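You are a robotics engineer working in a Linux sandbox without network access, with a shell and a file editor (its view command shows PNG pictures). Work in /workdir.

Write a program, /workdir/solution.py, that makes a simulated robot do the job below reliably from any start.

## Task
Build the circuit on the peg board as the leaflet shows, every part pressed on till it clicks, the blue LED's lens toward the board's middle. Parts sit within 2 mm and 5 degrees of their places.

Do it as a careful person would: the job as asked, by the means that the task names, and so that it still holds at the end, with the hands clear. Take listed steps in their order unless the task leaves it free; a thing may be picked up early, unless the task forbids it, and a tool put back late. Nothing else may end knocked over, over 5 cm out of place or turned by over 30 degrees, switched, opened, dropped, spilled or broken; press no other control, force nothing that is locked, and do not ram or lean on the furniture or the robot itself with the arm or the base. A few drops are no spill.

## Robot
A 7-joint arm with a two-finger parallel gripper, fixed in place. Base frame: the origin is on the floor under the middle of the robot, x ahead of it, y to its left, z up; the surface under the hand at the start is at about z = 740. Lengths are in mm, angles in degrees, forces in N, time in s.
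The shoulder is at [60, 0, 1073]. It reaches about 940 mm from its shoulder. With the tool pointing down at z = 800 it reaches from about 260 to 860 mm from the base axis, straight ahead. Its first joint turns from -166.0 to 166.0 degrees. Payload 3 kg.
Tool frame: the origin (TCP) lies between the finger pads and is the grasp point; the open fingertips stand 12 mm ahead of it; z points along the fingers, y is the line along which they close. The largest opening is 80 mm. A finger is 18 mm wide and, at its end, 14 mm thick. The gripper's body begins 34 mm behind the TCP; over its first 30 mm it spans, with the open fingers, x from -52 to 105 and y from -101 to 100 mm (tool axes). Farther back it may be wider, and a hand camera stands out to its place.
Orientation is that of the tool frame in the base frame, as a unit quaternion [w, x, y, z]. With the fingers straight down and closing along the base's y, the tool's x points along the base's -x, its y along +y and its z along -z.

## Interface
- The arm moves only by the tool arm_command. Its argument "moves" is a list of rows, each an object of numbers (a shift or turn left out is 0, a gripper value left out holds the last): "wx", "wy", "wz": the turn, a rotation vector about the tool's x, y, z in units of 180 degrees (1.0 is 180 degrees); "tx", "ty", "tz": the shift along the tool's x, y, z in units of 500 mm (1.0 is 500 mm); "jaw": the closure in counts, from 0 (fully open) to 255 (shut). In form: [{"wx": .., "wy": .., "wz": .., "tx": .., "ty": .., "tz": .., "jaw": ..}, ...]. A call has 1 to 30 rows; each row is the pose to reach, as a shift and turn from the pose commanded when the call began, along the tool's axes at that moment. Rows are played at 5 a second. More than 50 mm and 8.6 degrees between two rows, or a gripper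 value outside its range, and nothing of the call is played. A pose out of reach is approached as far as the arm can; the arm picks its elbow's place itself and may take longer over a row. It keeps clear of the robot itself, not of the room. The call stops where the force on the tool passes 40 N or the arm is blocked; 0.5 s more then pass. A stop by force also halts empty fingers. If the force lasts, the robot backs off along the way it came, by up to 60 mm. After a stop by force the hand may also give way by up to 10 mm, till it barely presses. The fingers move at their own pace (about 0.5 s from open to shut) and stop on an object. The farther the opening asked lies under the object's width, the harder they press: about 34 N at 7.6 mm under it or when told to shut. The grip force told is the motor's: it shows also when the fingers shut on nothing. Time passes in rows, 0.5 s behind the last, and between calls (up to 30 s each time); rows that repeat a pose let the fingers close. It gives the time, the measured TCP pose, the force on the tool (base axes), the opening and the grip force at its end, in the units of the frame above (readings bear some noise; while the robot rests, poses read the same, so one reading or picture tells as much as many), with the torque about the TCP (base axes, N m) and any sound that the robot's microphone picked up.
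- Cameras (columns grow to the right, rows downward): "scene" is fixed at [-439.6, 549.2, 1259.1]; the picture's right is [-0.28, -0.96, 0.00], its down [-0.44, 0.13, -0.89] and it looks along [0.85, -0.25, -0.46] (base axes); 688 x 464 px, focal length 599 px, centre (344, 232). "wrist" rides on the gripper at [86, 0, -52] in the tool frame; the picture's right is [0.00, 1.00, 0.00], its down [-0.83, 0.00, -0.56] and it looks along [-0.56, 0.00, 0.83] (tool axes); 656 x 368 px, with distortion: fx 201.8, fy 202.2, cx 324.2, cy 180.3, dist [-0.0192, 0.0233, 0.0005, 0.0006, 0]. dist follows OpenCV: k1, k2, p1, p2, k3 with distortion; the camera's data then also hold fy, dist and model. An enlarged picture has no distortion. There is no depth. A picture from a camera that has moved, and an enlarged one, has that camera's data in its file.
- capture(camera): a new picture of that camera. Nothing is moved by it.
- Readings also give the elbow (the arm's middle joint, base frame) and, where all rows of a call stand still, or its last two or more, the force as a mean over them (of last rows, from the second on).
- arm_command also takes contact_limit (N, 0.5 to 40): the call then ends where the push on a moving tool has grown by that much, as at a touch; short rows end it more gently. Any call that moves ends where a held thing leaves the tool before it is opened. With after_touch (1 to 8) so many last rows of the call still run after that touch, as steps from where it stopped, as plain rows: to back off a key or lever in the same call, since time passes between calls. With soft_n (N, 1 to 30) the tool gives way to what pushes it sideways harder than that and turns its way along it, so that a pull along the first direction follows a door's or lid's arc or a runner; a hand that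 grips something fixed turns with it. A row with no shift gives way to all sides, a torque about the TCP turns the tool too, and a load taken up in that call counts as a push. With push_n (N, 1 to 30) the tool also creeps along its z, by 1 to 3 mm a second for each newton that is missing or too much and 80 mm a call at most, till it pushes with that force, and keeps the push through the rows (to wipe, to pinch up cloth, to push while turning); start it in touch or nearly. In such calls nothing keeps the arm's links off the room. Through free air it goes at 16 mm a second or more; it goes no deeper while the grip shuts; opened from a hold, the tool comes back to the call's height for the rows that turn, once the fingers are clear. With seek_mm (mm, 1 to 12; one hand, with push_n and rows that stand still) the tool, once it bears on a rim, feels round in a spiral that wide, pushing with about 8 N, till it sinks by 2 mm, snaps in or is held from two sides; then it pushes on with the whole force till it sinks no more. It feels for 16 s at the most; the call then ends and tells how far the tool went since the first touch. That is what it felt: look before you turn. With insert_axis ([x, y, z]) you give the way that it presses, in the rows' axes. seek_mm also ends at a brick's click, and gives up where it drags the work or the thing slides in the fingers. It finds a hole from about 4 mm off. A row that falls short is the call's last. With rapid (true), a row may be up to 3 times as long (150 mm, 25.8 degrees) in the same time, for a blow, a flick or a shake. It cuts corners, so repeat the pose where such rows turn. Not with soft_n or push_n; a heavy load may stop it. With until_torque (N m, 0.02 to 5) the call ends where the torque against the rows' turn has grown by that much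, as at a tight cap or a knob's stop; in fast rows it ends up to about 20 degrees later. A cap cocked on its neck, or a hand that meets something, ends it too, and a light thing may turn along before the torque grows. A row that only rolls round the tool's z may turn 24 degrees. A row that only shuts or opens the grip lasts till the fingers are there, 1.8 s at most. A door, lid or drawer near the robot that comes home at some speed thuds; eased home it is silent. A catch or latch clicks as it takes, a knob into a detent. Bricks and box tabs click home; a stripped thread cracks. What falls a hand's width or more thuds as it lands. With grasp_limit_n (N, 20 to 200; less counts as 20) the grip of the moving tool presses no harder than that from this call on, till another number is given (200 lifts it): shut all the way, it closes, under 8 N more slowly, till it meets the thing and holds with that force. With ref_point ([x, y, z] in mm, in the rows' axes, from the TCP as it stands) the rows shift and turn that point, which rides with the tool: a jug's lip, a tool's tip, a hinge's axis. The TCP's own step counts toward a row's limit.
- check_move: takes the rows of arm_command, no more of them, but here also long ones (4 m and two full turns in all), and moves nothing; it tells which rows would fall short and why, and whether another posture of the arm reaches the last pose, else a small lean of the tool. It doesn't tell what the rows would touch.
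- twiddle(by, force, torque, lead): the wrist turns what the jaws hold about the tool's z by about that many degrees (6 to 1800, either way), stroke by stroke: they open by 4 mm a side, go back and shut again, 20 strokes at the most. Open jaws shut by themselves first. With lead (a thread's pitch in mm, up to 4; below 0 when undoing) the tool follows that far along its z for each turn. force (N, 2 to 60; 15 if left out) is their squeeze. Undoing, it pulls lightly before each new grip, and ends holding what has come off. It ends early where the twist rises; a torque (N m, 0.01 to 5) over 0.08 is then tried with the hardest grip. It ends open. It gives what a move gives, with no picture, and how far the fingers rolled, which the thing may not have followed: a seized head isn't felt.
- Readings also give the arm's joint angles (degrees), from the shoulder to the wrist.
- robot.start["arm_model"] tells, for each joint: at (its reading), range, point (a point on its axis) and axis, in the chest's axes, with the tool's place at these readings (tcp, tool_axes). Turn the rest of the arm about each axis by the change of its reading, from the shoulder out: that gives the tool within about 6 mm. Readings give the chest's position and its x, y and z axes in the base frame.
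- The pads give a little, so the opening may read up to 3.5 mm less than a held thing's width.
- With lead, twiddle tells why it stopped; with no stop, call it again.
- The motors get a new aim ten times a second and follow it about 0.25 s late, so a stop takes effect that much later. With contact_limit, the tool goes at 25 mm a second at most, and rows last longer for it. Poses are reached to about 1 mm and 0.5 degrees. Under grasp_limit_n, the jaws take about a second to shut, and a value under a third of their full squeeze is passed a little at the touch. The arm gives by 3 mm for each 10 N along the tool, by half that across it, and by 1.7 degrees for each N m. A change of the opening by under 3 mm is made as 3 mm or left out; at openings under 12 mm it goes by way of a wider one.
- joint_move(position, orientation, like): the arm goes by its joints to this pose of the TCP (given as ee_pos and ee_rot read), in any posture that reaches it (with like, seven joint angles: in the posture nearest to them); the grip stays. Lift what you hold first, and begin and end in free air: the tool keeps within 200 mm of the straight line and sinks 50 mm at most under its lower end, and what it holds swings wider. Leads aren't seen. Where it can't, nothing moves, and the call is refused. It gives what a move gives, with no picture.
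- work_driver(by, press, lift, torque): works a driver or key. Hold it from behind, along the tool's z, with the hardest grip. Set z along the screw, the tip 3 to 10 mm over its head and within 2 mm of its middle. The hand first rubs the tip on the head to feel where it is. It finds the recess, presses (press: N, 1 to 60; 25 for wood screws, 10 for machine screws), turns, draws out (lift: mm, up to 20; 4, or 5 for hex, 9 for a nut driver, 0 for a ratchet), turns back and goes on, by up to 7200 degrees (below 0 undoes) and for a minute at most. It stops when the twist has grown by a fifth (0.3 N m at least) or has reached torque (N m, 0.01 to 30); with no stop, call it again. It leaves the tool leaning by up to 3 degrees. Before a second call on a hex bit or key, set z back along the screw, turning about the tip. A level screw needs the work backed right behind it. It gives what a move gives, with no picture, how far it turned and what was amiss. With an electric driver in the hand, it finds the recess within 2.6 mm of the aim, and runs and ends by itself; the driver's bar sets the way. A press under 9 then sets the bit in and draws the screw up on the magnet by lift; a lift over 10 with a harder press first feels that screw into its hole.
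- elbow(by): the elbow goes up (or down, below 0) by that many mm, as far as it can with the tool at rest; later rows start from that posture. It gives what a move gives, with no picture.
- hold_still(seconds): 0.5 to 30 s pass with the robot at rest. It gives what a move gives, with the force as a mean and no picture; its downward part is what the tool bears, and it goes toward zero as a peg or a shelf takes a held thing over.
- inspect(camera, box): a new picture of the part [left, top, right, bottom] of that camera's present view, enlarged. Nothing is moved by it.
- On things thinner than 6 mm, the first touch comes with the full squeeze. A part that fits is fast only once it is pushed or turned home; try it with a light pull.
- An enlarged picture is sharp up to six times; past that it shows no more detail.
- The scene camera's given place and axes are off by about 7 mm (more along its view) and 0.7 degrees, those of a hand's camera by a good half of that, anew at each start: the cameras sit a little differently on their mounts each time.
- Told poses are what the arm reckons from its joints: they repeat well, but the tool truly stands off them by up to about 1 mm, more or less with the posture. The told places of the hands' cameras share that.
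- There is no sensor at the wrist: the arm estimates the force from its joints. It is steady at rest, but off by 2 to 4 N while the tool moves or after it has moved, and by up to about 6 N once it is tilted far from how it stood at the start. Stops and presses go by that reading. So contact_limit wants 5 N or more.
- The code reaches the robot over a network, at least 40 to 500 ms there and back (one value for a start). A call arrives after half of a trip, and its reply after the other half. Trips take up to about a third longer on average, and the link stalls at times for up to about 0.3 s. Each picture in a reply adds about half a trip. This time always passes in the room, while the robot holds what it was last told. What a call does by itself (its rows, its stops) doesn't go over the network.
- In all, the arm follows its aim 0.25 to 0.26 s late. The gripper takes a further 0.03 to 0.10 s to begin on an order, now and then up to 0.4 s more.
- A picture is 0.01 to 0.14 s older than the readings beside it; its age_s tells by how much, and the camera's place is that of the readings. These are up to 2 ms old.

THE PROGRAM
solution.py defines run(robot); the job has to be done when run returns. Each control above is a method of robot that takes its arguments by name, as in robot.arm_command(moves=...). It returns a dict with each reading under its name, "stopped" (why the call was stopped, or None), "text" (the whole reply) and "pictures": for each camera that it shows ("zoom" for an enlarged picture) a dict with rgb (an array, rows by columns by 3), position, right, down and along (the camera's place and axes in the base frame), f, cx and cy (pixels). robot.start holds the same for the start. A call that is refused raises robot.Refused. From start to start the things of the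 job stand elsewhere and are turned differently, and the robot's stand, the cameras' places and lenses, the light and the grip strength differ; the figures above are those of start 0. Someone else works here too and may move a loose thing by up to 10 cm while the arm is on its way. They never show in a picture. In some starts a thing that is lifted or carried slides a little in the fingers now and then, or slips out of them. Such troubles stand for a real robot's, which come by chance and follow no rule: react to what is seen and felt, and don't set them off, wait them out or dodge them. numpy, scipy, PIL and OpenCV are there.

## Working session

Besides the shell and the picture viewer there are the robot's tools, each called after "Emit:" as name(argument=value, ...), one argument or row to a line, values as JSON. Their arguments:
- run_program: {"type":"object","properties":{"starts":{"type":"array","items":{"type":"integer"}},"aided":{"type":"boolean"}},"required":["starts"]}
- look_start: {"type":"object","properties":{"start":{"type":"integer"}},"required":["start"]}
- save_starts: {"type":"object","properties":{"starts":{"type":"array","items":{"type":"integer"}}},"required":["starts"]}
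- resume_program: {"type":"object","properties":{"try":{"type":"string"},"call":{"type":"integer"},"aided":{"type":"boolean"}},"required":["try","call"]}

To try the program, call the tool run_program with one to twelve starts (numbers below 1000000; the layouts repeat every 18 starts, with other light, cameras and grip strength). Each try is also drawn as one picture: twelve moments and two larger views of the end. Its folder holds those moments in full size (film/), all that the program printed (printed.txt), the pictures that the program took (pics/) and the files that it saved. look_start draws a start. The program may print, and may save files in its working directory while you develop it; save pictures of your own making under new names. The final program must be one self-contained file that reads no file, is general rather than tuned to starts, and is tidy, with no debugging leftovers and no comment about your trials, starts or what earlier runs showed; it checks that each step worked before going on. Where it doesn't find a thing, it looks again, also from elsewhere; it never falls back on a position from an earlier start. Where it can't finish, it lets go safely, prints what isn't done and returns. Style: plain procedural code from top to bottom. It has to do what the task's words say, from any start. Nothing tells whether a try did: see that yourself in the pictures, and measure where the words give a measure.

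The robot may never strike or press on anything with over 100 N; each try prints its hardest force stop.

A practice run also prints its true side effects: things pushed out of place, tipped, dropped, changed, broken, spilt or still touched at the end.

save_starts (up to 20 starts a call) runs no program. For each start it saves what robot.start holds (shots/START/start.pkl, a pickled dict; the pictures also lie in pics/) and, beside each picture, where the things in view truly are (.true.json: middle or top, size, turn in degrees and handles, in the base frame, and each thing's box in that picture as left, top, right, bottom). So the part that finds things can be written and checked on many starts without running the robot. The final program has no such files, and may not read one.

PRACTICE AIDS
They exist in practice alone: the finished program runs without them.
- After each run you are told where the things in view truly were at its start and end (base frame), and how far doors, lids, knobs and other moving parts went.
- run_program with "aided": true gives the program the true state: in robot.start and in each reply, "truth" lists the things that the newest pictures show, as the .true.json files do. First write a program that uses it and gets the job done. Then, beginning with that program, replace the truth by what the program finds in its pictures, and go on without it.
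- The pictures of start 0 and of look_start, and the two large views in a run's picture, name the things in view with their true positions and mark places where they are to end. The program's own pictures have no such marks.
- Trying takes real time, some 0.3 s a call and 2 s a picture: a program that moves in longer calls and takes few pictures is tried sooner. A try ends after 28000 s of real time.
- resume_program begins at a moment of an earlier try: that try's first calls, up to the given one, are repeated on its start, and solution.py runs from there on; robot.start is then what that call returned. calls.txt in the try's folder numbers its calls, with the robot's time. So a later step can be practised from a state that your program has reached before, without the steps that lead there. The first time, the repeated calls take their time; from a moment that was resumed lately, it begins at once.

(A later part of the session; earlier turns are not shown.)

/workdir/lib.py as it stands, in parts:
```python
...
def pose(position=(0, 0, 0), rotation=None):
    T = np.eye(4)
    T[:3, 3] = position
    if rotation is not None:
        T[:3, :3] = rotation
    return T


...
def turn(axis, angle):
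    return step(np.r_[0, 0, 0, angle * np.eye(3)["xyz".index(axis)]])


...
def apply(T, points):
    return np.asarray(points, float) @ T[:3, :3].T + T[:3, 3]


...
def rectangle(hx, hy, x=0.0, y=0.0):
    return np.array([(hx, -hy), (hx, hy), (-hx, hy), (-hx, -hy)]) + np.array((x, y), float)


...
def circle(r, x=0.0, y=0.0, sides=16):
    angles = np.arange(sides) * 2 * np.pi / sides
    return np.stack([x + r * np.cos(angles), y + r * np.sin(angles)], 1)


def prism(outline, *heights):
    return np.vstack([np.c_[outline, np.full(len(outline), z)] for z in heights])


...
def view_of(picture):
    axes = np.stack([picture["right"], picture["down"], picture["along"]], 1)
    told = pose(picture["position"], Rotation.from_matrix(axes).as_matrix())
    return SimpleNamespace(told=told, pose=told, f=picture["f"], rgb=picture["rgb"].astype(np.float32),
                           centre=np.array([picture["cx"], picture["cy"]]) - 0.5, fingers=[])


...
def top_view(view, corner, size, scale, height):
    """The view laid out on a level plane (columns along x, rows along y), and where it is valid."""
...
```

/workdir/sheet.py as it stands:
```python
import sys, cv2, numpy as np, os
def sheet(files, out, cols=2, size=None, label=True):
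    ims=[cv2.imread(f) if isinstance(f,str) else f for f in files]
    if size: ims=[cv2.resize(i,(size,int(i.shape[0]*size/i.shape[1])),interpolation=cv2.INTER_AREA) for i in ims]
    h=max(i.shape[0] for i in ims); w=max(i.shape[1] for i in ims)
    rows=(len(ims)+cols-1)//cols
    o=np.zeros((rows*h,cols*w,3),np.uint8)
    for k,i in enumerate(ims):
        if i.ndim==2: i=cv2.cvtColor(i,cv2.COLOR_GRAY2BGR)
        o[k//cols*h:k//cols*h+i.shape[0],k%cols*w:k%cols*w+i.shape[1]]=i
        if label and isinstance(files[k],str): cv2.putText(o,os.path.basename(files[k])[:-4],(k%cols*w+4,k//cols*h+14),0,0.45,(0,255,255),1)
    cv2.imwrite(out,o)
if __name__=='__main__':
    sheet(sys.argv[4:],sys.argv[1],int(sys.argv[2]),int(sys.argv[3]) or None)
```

View /workdir/view/wr_a.png

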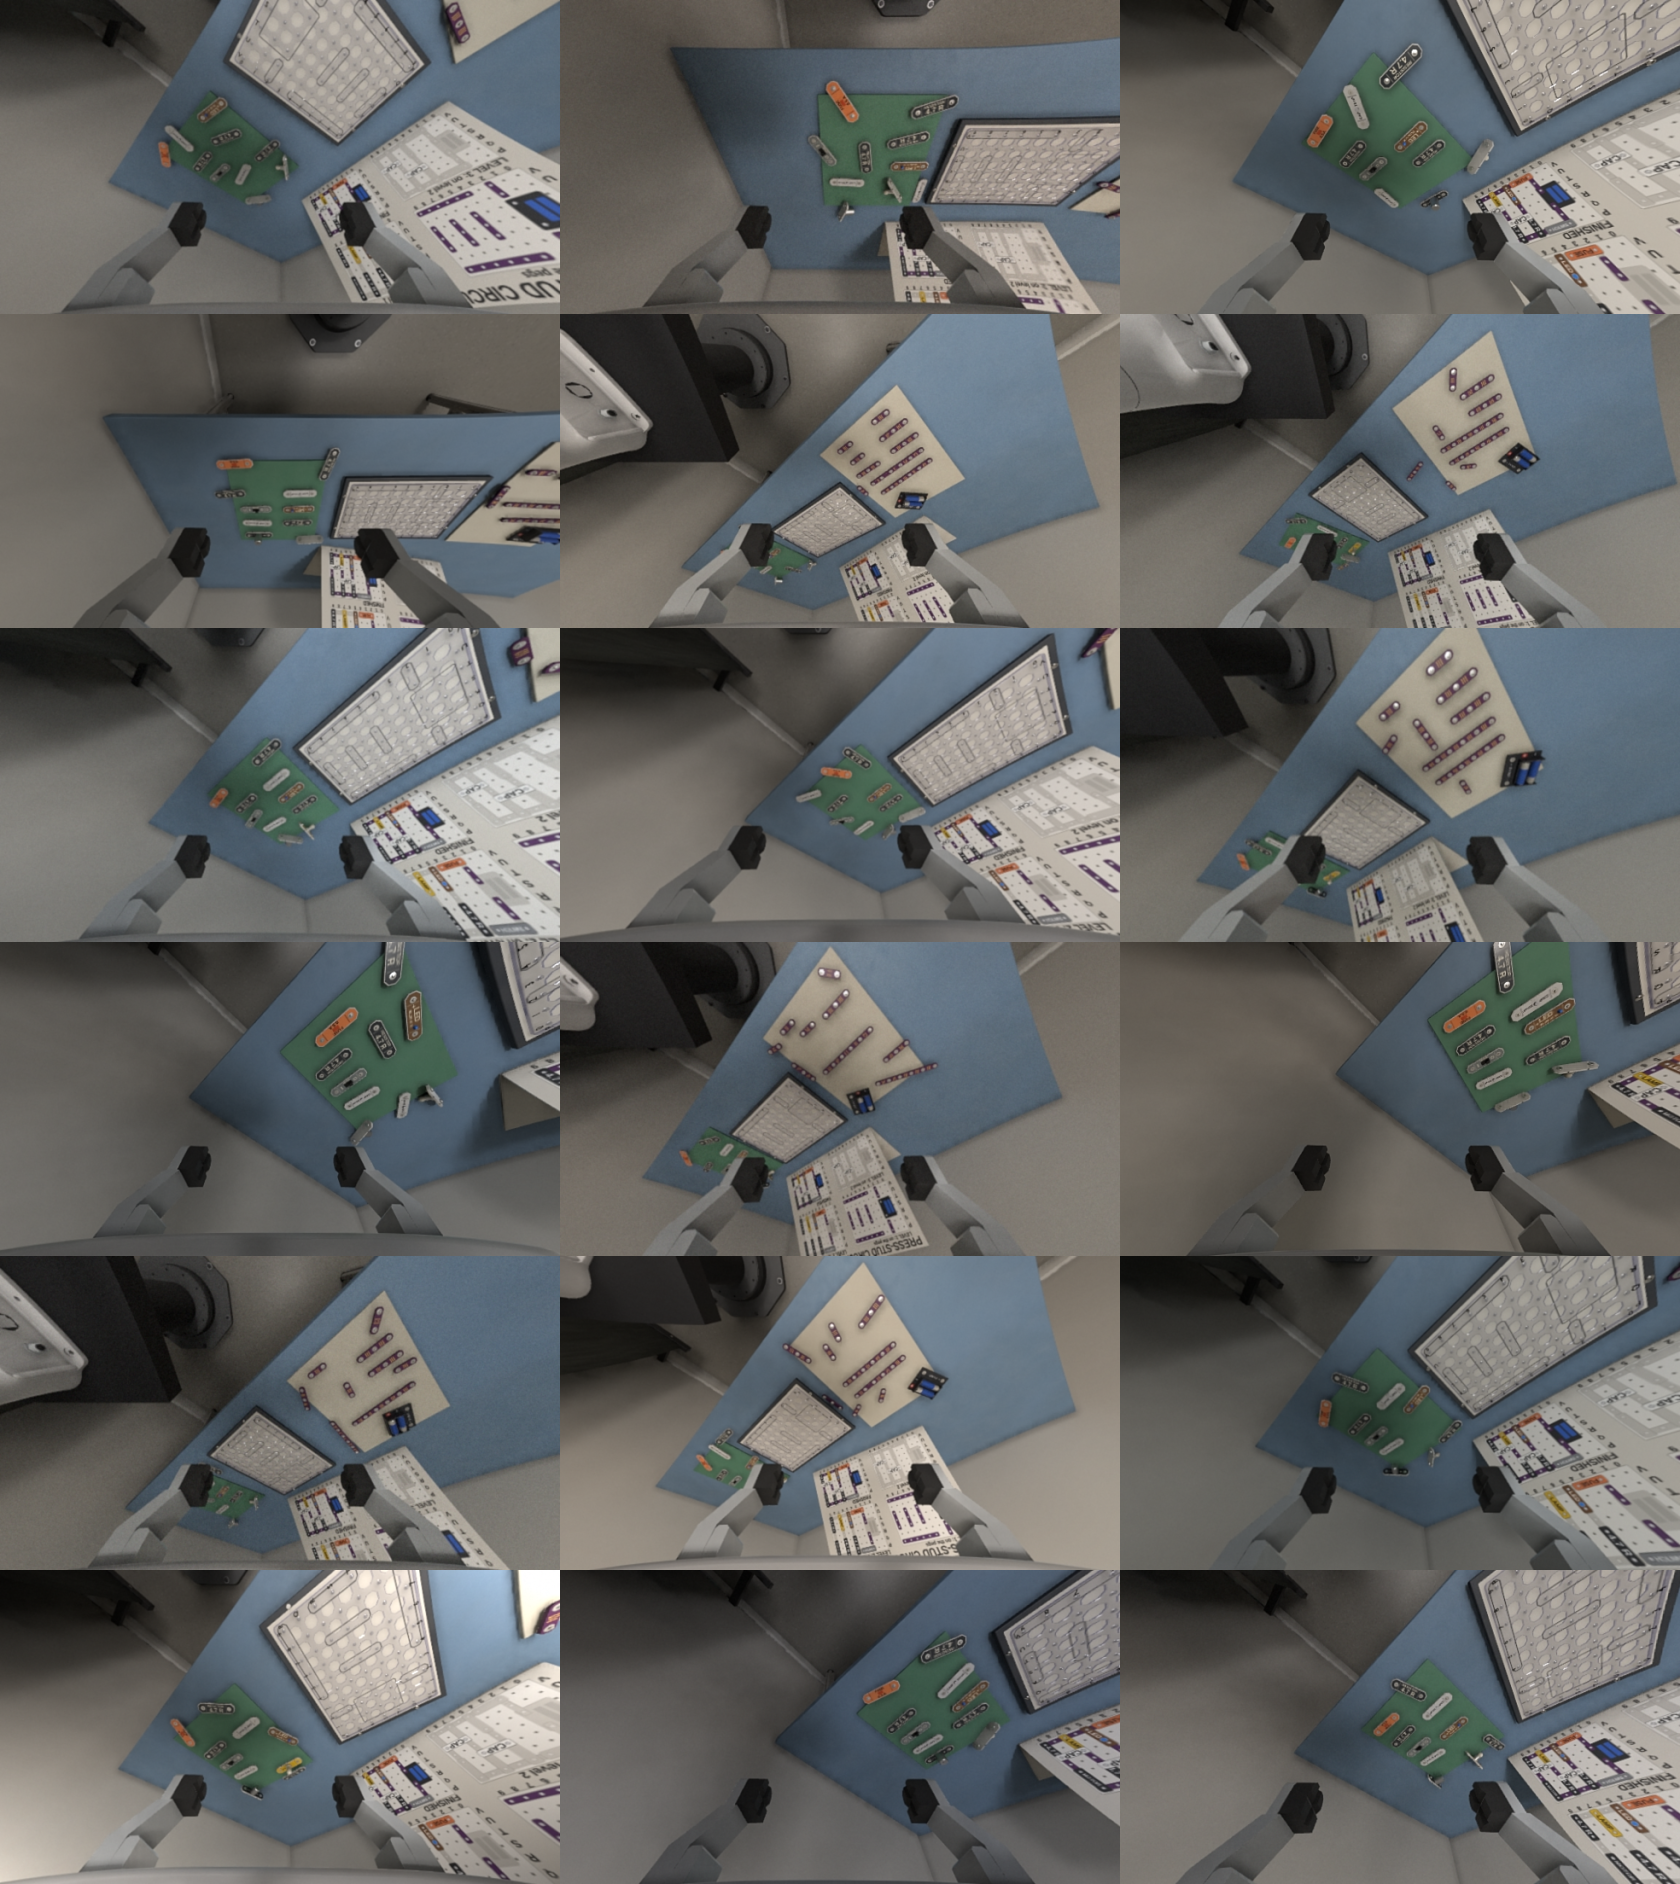

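```bash
cd /workdir && cat > t2.py <<'E'
from lib import *
import pickle, json
from sheet import sheet
ims=[]
for s in range(18):
    d=pickle.load(open(f'shots/{s}/start.pkl','rb'))
    t=json.load(open(f'shots/{s}/pics/000_scene.true.json'))['things'][0]
    v=view_of(d['pictures']['scene'])
    im,valid=top_view(v,(-200,-500),(1200,1400),0.35,752.7)
    im=(im*valid[...,None]).astype(np.uint8)[...,::-1].copy()
    B=pose(t['centre'])@turn('z',t['yaw'])
    for p in apply(B,prism(rectangle(155,113),0)): cv2.circle(im,(int((p[0]+200)*.35),int((p[1]+500)*.35)),2,(0,0,255),-1)
    ims.append(im[::-1].copy()); print(s,t['centre'],t['yaw'],np.array(d['pictures']['scene']['position']),d['ee_pos'])
sheet(ims,'view/a.png',5)
E
python3 t2.py
```

```text
0 [408.0, 313.0, 750.0] 54.0 [-439.6  549.2 1259.1] [449.8, 217.9, 1052.8]
1 [540.0, 75.0, 750.0] -90.0 [-241.3  697.6 1083.8] [394.6, -301.9, 984.1]
2 [372.0, 437.0, 750.0] -139.0 [-441.3  749.  1267.9] [492.5, 225.9, 989.1]
3 [561.0, 32.0, 750.0] -89.0 [ 328.   857.4 1305. ] [300.1, -274.7, 1008.0]
4 [409.0, 456.0, 750.0] -48.0 [-497.1  628.4 1193.8] [23.0, 486.8, 1049.9]
5 [438.0, 295.0, 750.0] 39.0 [-502.   446.4 1159.4] [124.3, 378.9, 1079.9]
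6 [417.0, 444.0, 750.0] -45.0 [-512.1  598.4 1101. ] [388.1, 222.1, 1035.3]
7 [501.0, 446.0, 750.0] -46.0 [-468.3  454.5 1187.8] [423.3, 130.4, 1064.9]
8 [418.0, 440.0, 750.0] -42.0 [-568.1  664.4 1183.1] [130.2, 540.3, 1008.3]
9 [350.0, 442.0, 750.0] -132.0 [-518.   822.7 1151.8] [526.1, 62.7, 991.6]
10 [412.0, 384.0, 750.0] -46.0 [-522.9  643.8 1246.7] [120.9, 536.0, 1085.5]
11 [358.0, 475.0, 750.0] -46.0 [-517.7  704.4 1276.8] [551.5, 15.3, 1039.2]
12 [355.0, 455.0, 750.0] -133.0 [-546.5  709.3 1092.6] [40.6, 464.1, 1027.4]
13 [470.0, 364.0, 750.0] -45.0 [-425.2  750.4 1060.2] [194.5, 499.6, 1089.3]
14 [399.0, 435.0, 750.0] -45.0 [-541.7  714.3 1163.3] [425.2, 230.3, 1023.1]
15 [391.0, 438.0, 750.0] -144.0 [-1275.1   742.4  1237.9] [395.2, 281.6, 1009.6]
16 [440.0, 489.0, 750.0] -46.0 [-447.7  795.2 1146.3] [520.4, 35.0, 1027.6]
17 [465.0, 477.0, 750.0] -146.0 [-415.7  815.  1088.5] [510.8, 188.4, 1035.8]
```

View /workdir/view/a.png

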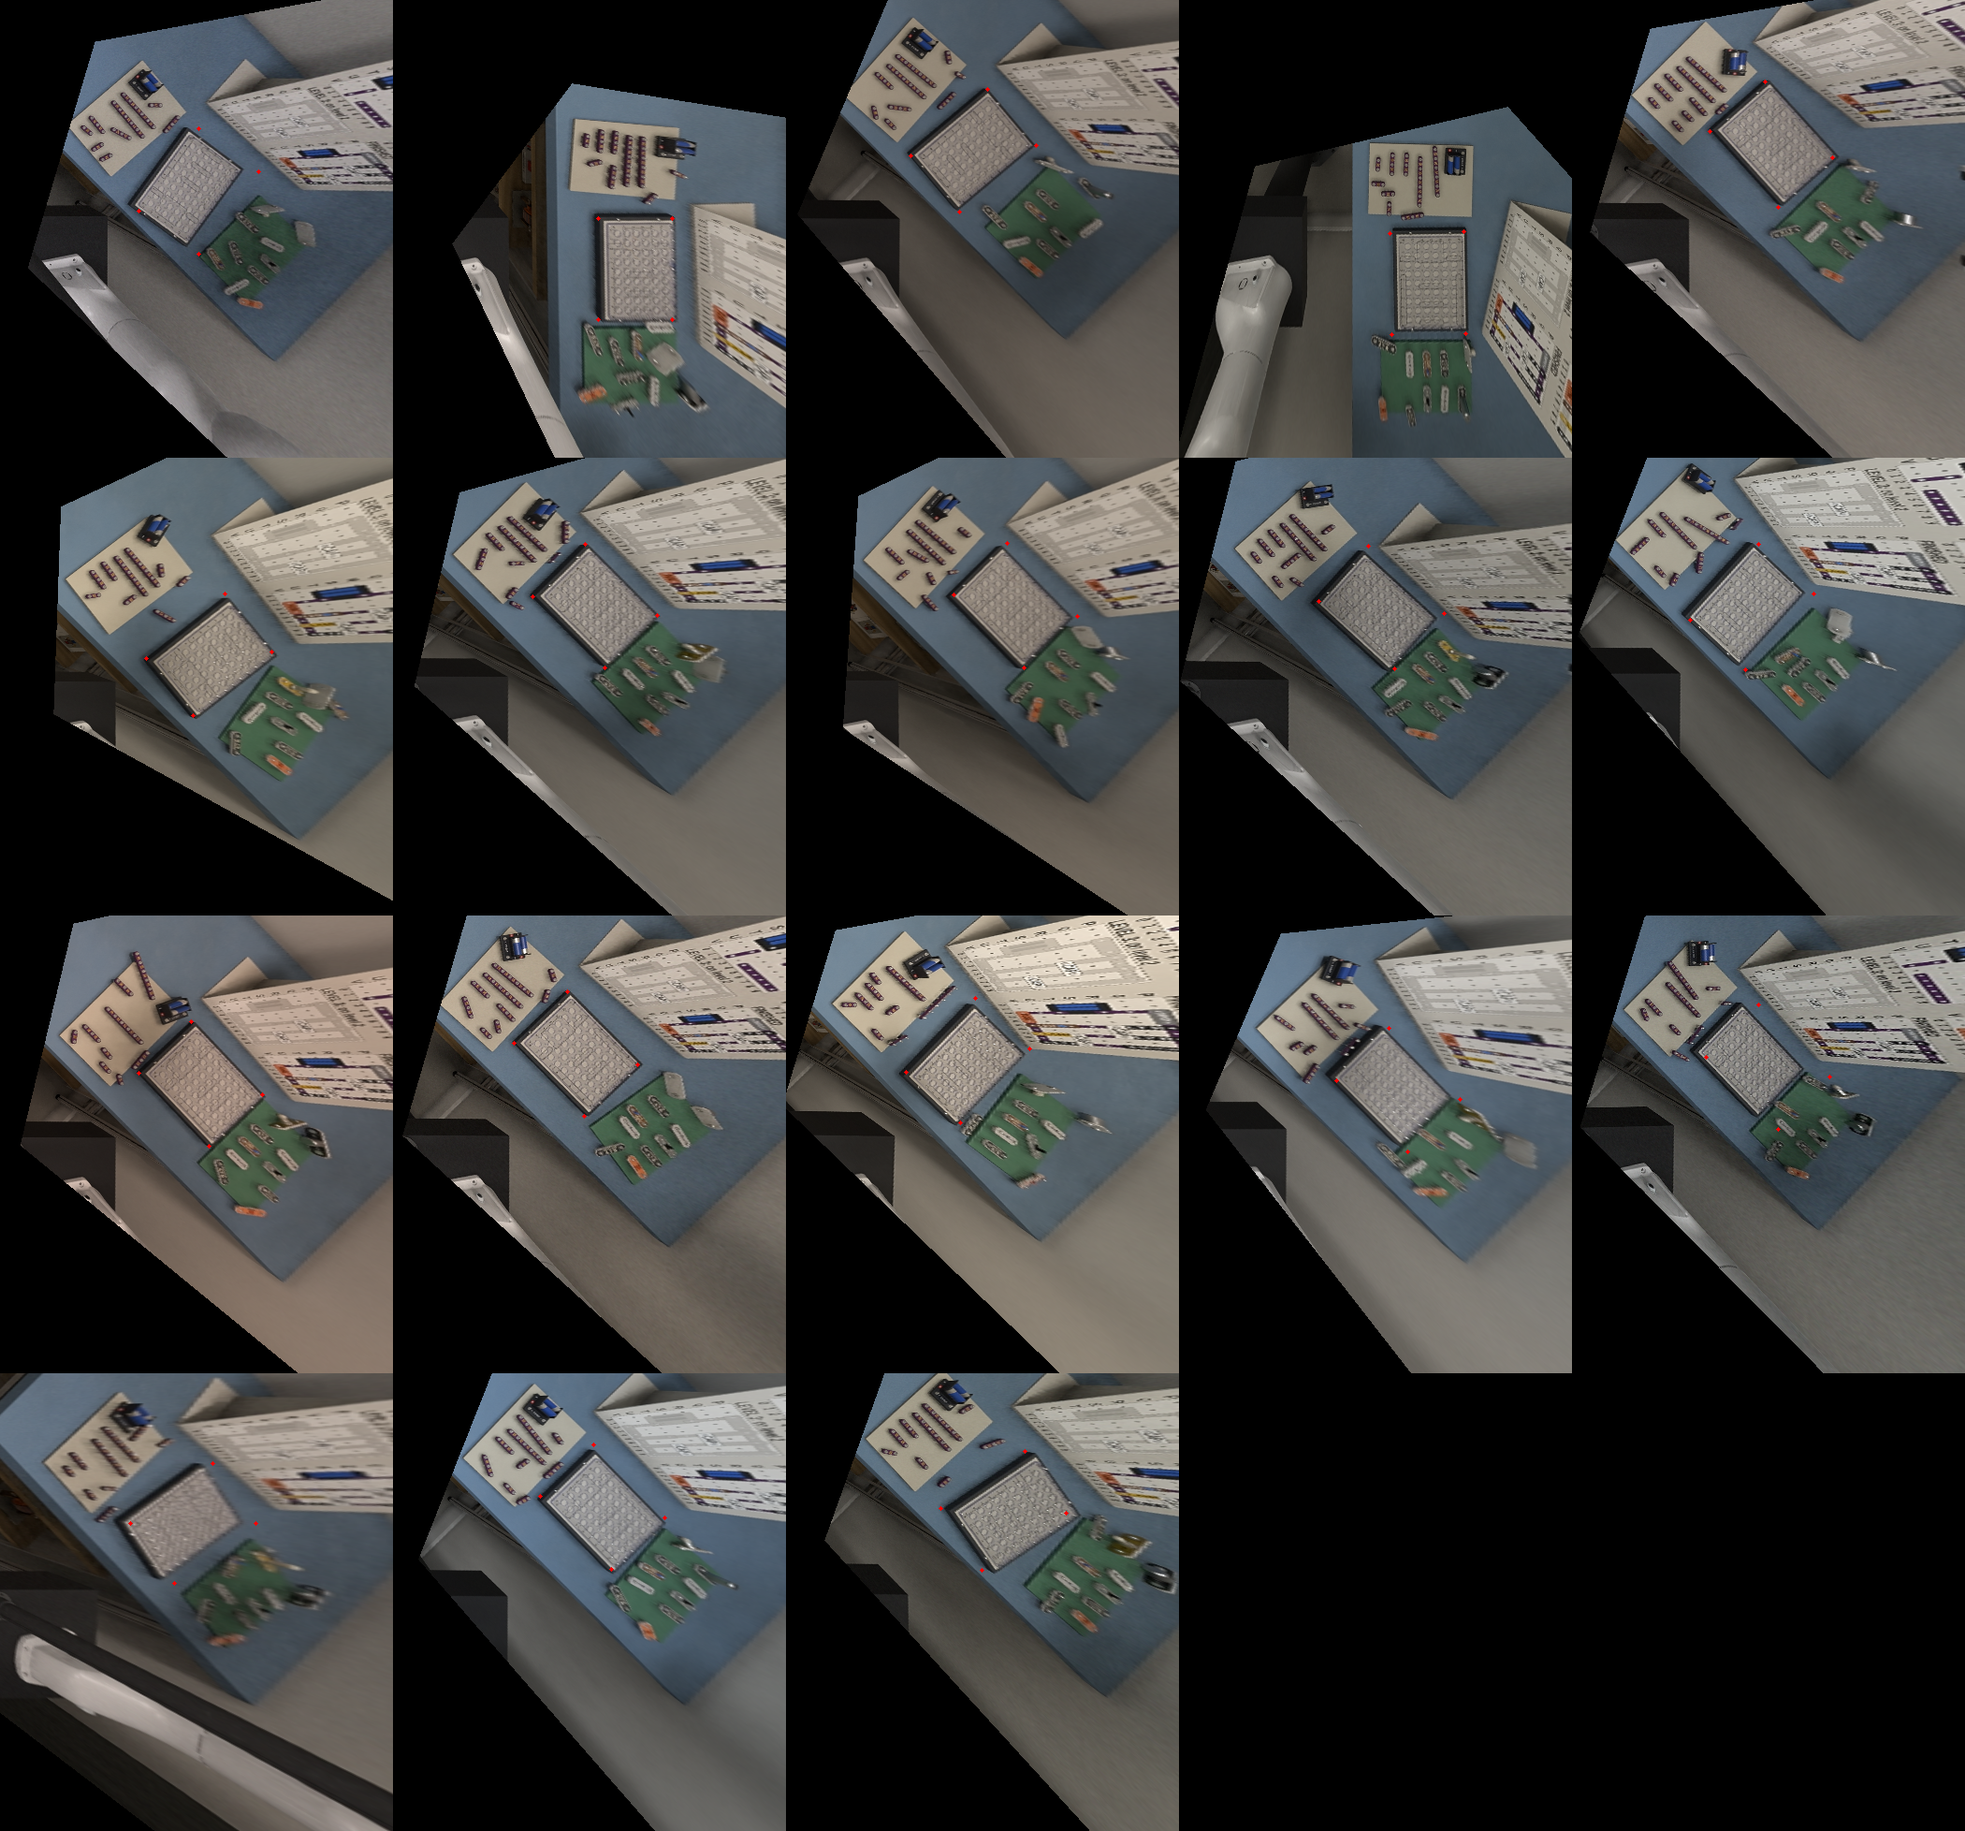

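```bash
cd /workdir && python3 -c "
import pickle,cv2
from sheet import sheet
L=pickle.load(open('runs/005_start0/log.pkl','rb'))
print([(i,l['tag']) for i,l in enumerate(L)])
ims=[l['pic']['rgb'][...,::-1] for l in L if l['tag'] in ('bat','lamp','motor','led','cap')]
sheet(ims,'view/a.png',3)
L=pickle.load(open('runs/008_start0/log.pkl','rb'))
print(len(L))
sheet([l['pic']['rgb'][...,::-1] for l in L][:12],'view/b.png',3)
"
```

```text
[(0, 'board'), (1, 'board'), (2, 'board'), (3, 'board'), (4, 'board'), (5, 'board'), (6, 'board'), (7, 'board'), (8, 'board'), (9, 'board'), (10, 'board'), (11, 'tile'), (12, 'tile'), (13, 'tile'), (14, 'tile'), (15, 'tile'), (16, 'tile'), (17, 'corner'), (18, 'corner'), (19, 'bat'), (20, 'bat'), (21, 'bat'), (22, 'six'), (23, 'six'), (24, 'six'), (25, 'three'), (26, 'three'), (27, 'three'), (28, 'two'), (29, 'two'), (30, 'two'), (31, 'switch'), (32, 'switch'), (33, 'switch'), (34, 'fuse'), (35, 'fuse'), (36, 'fuse'), (37, 'res'), (38, 'res'), (39, 'res'), (40, 'led'), (41, 'led'), (42, 'led'), (43, 'cap'), (44, 'cap'), (45, 'cap'), (46, 'lamp'), (47, 'lamp'), (48, 'lamp'), (49, 'motor'), (50, 'motor'), (51, 'motor')]
31
```

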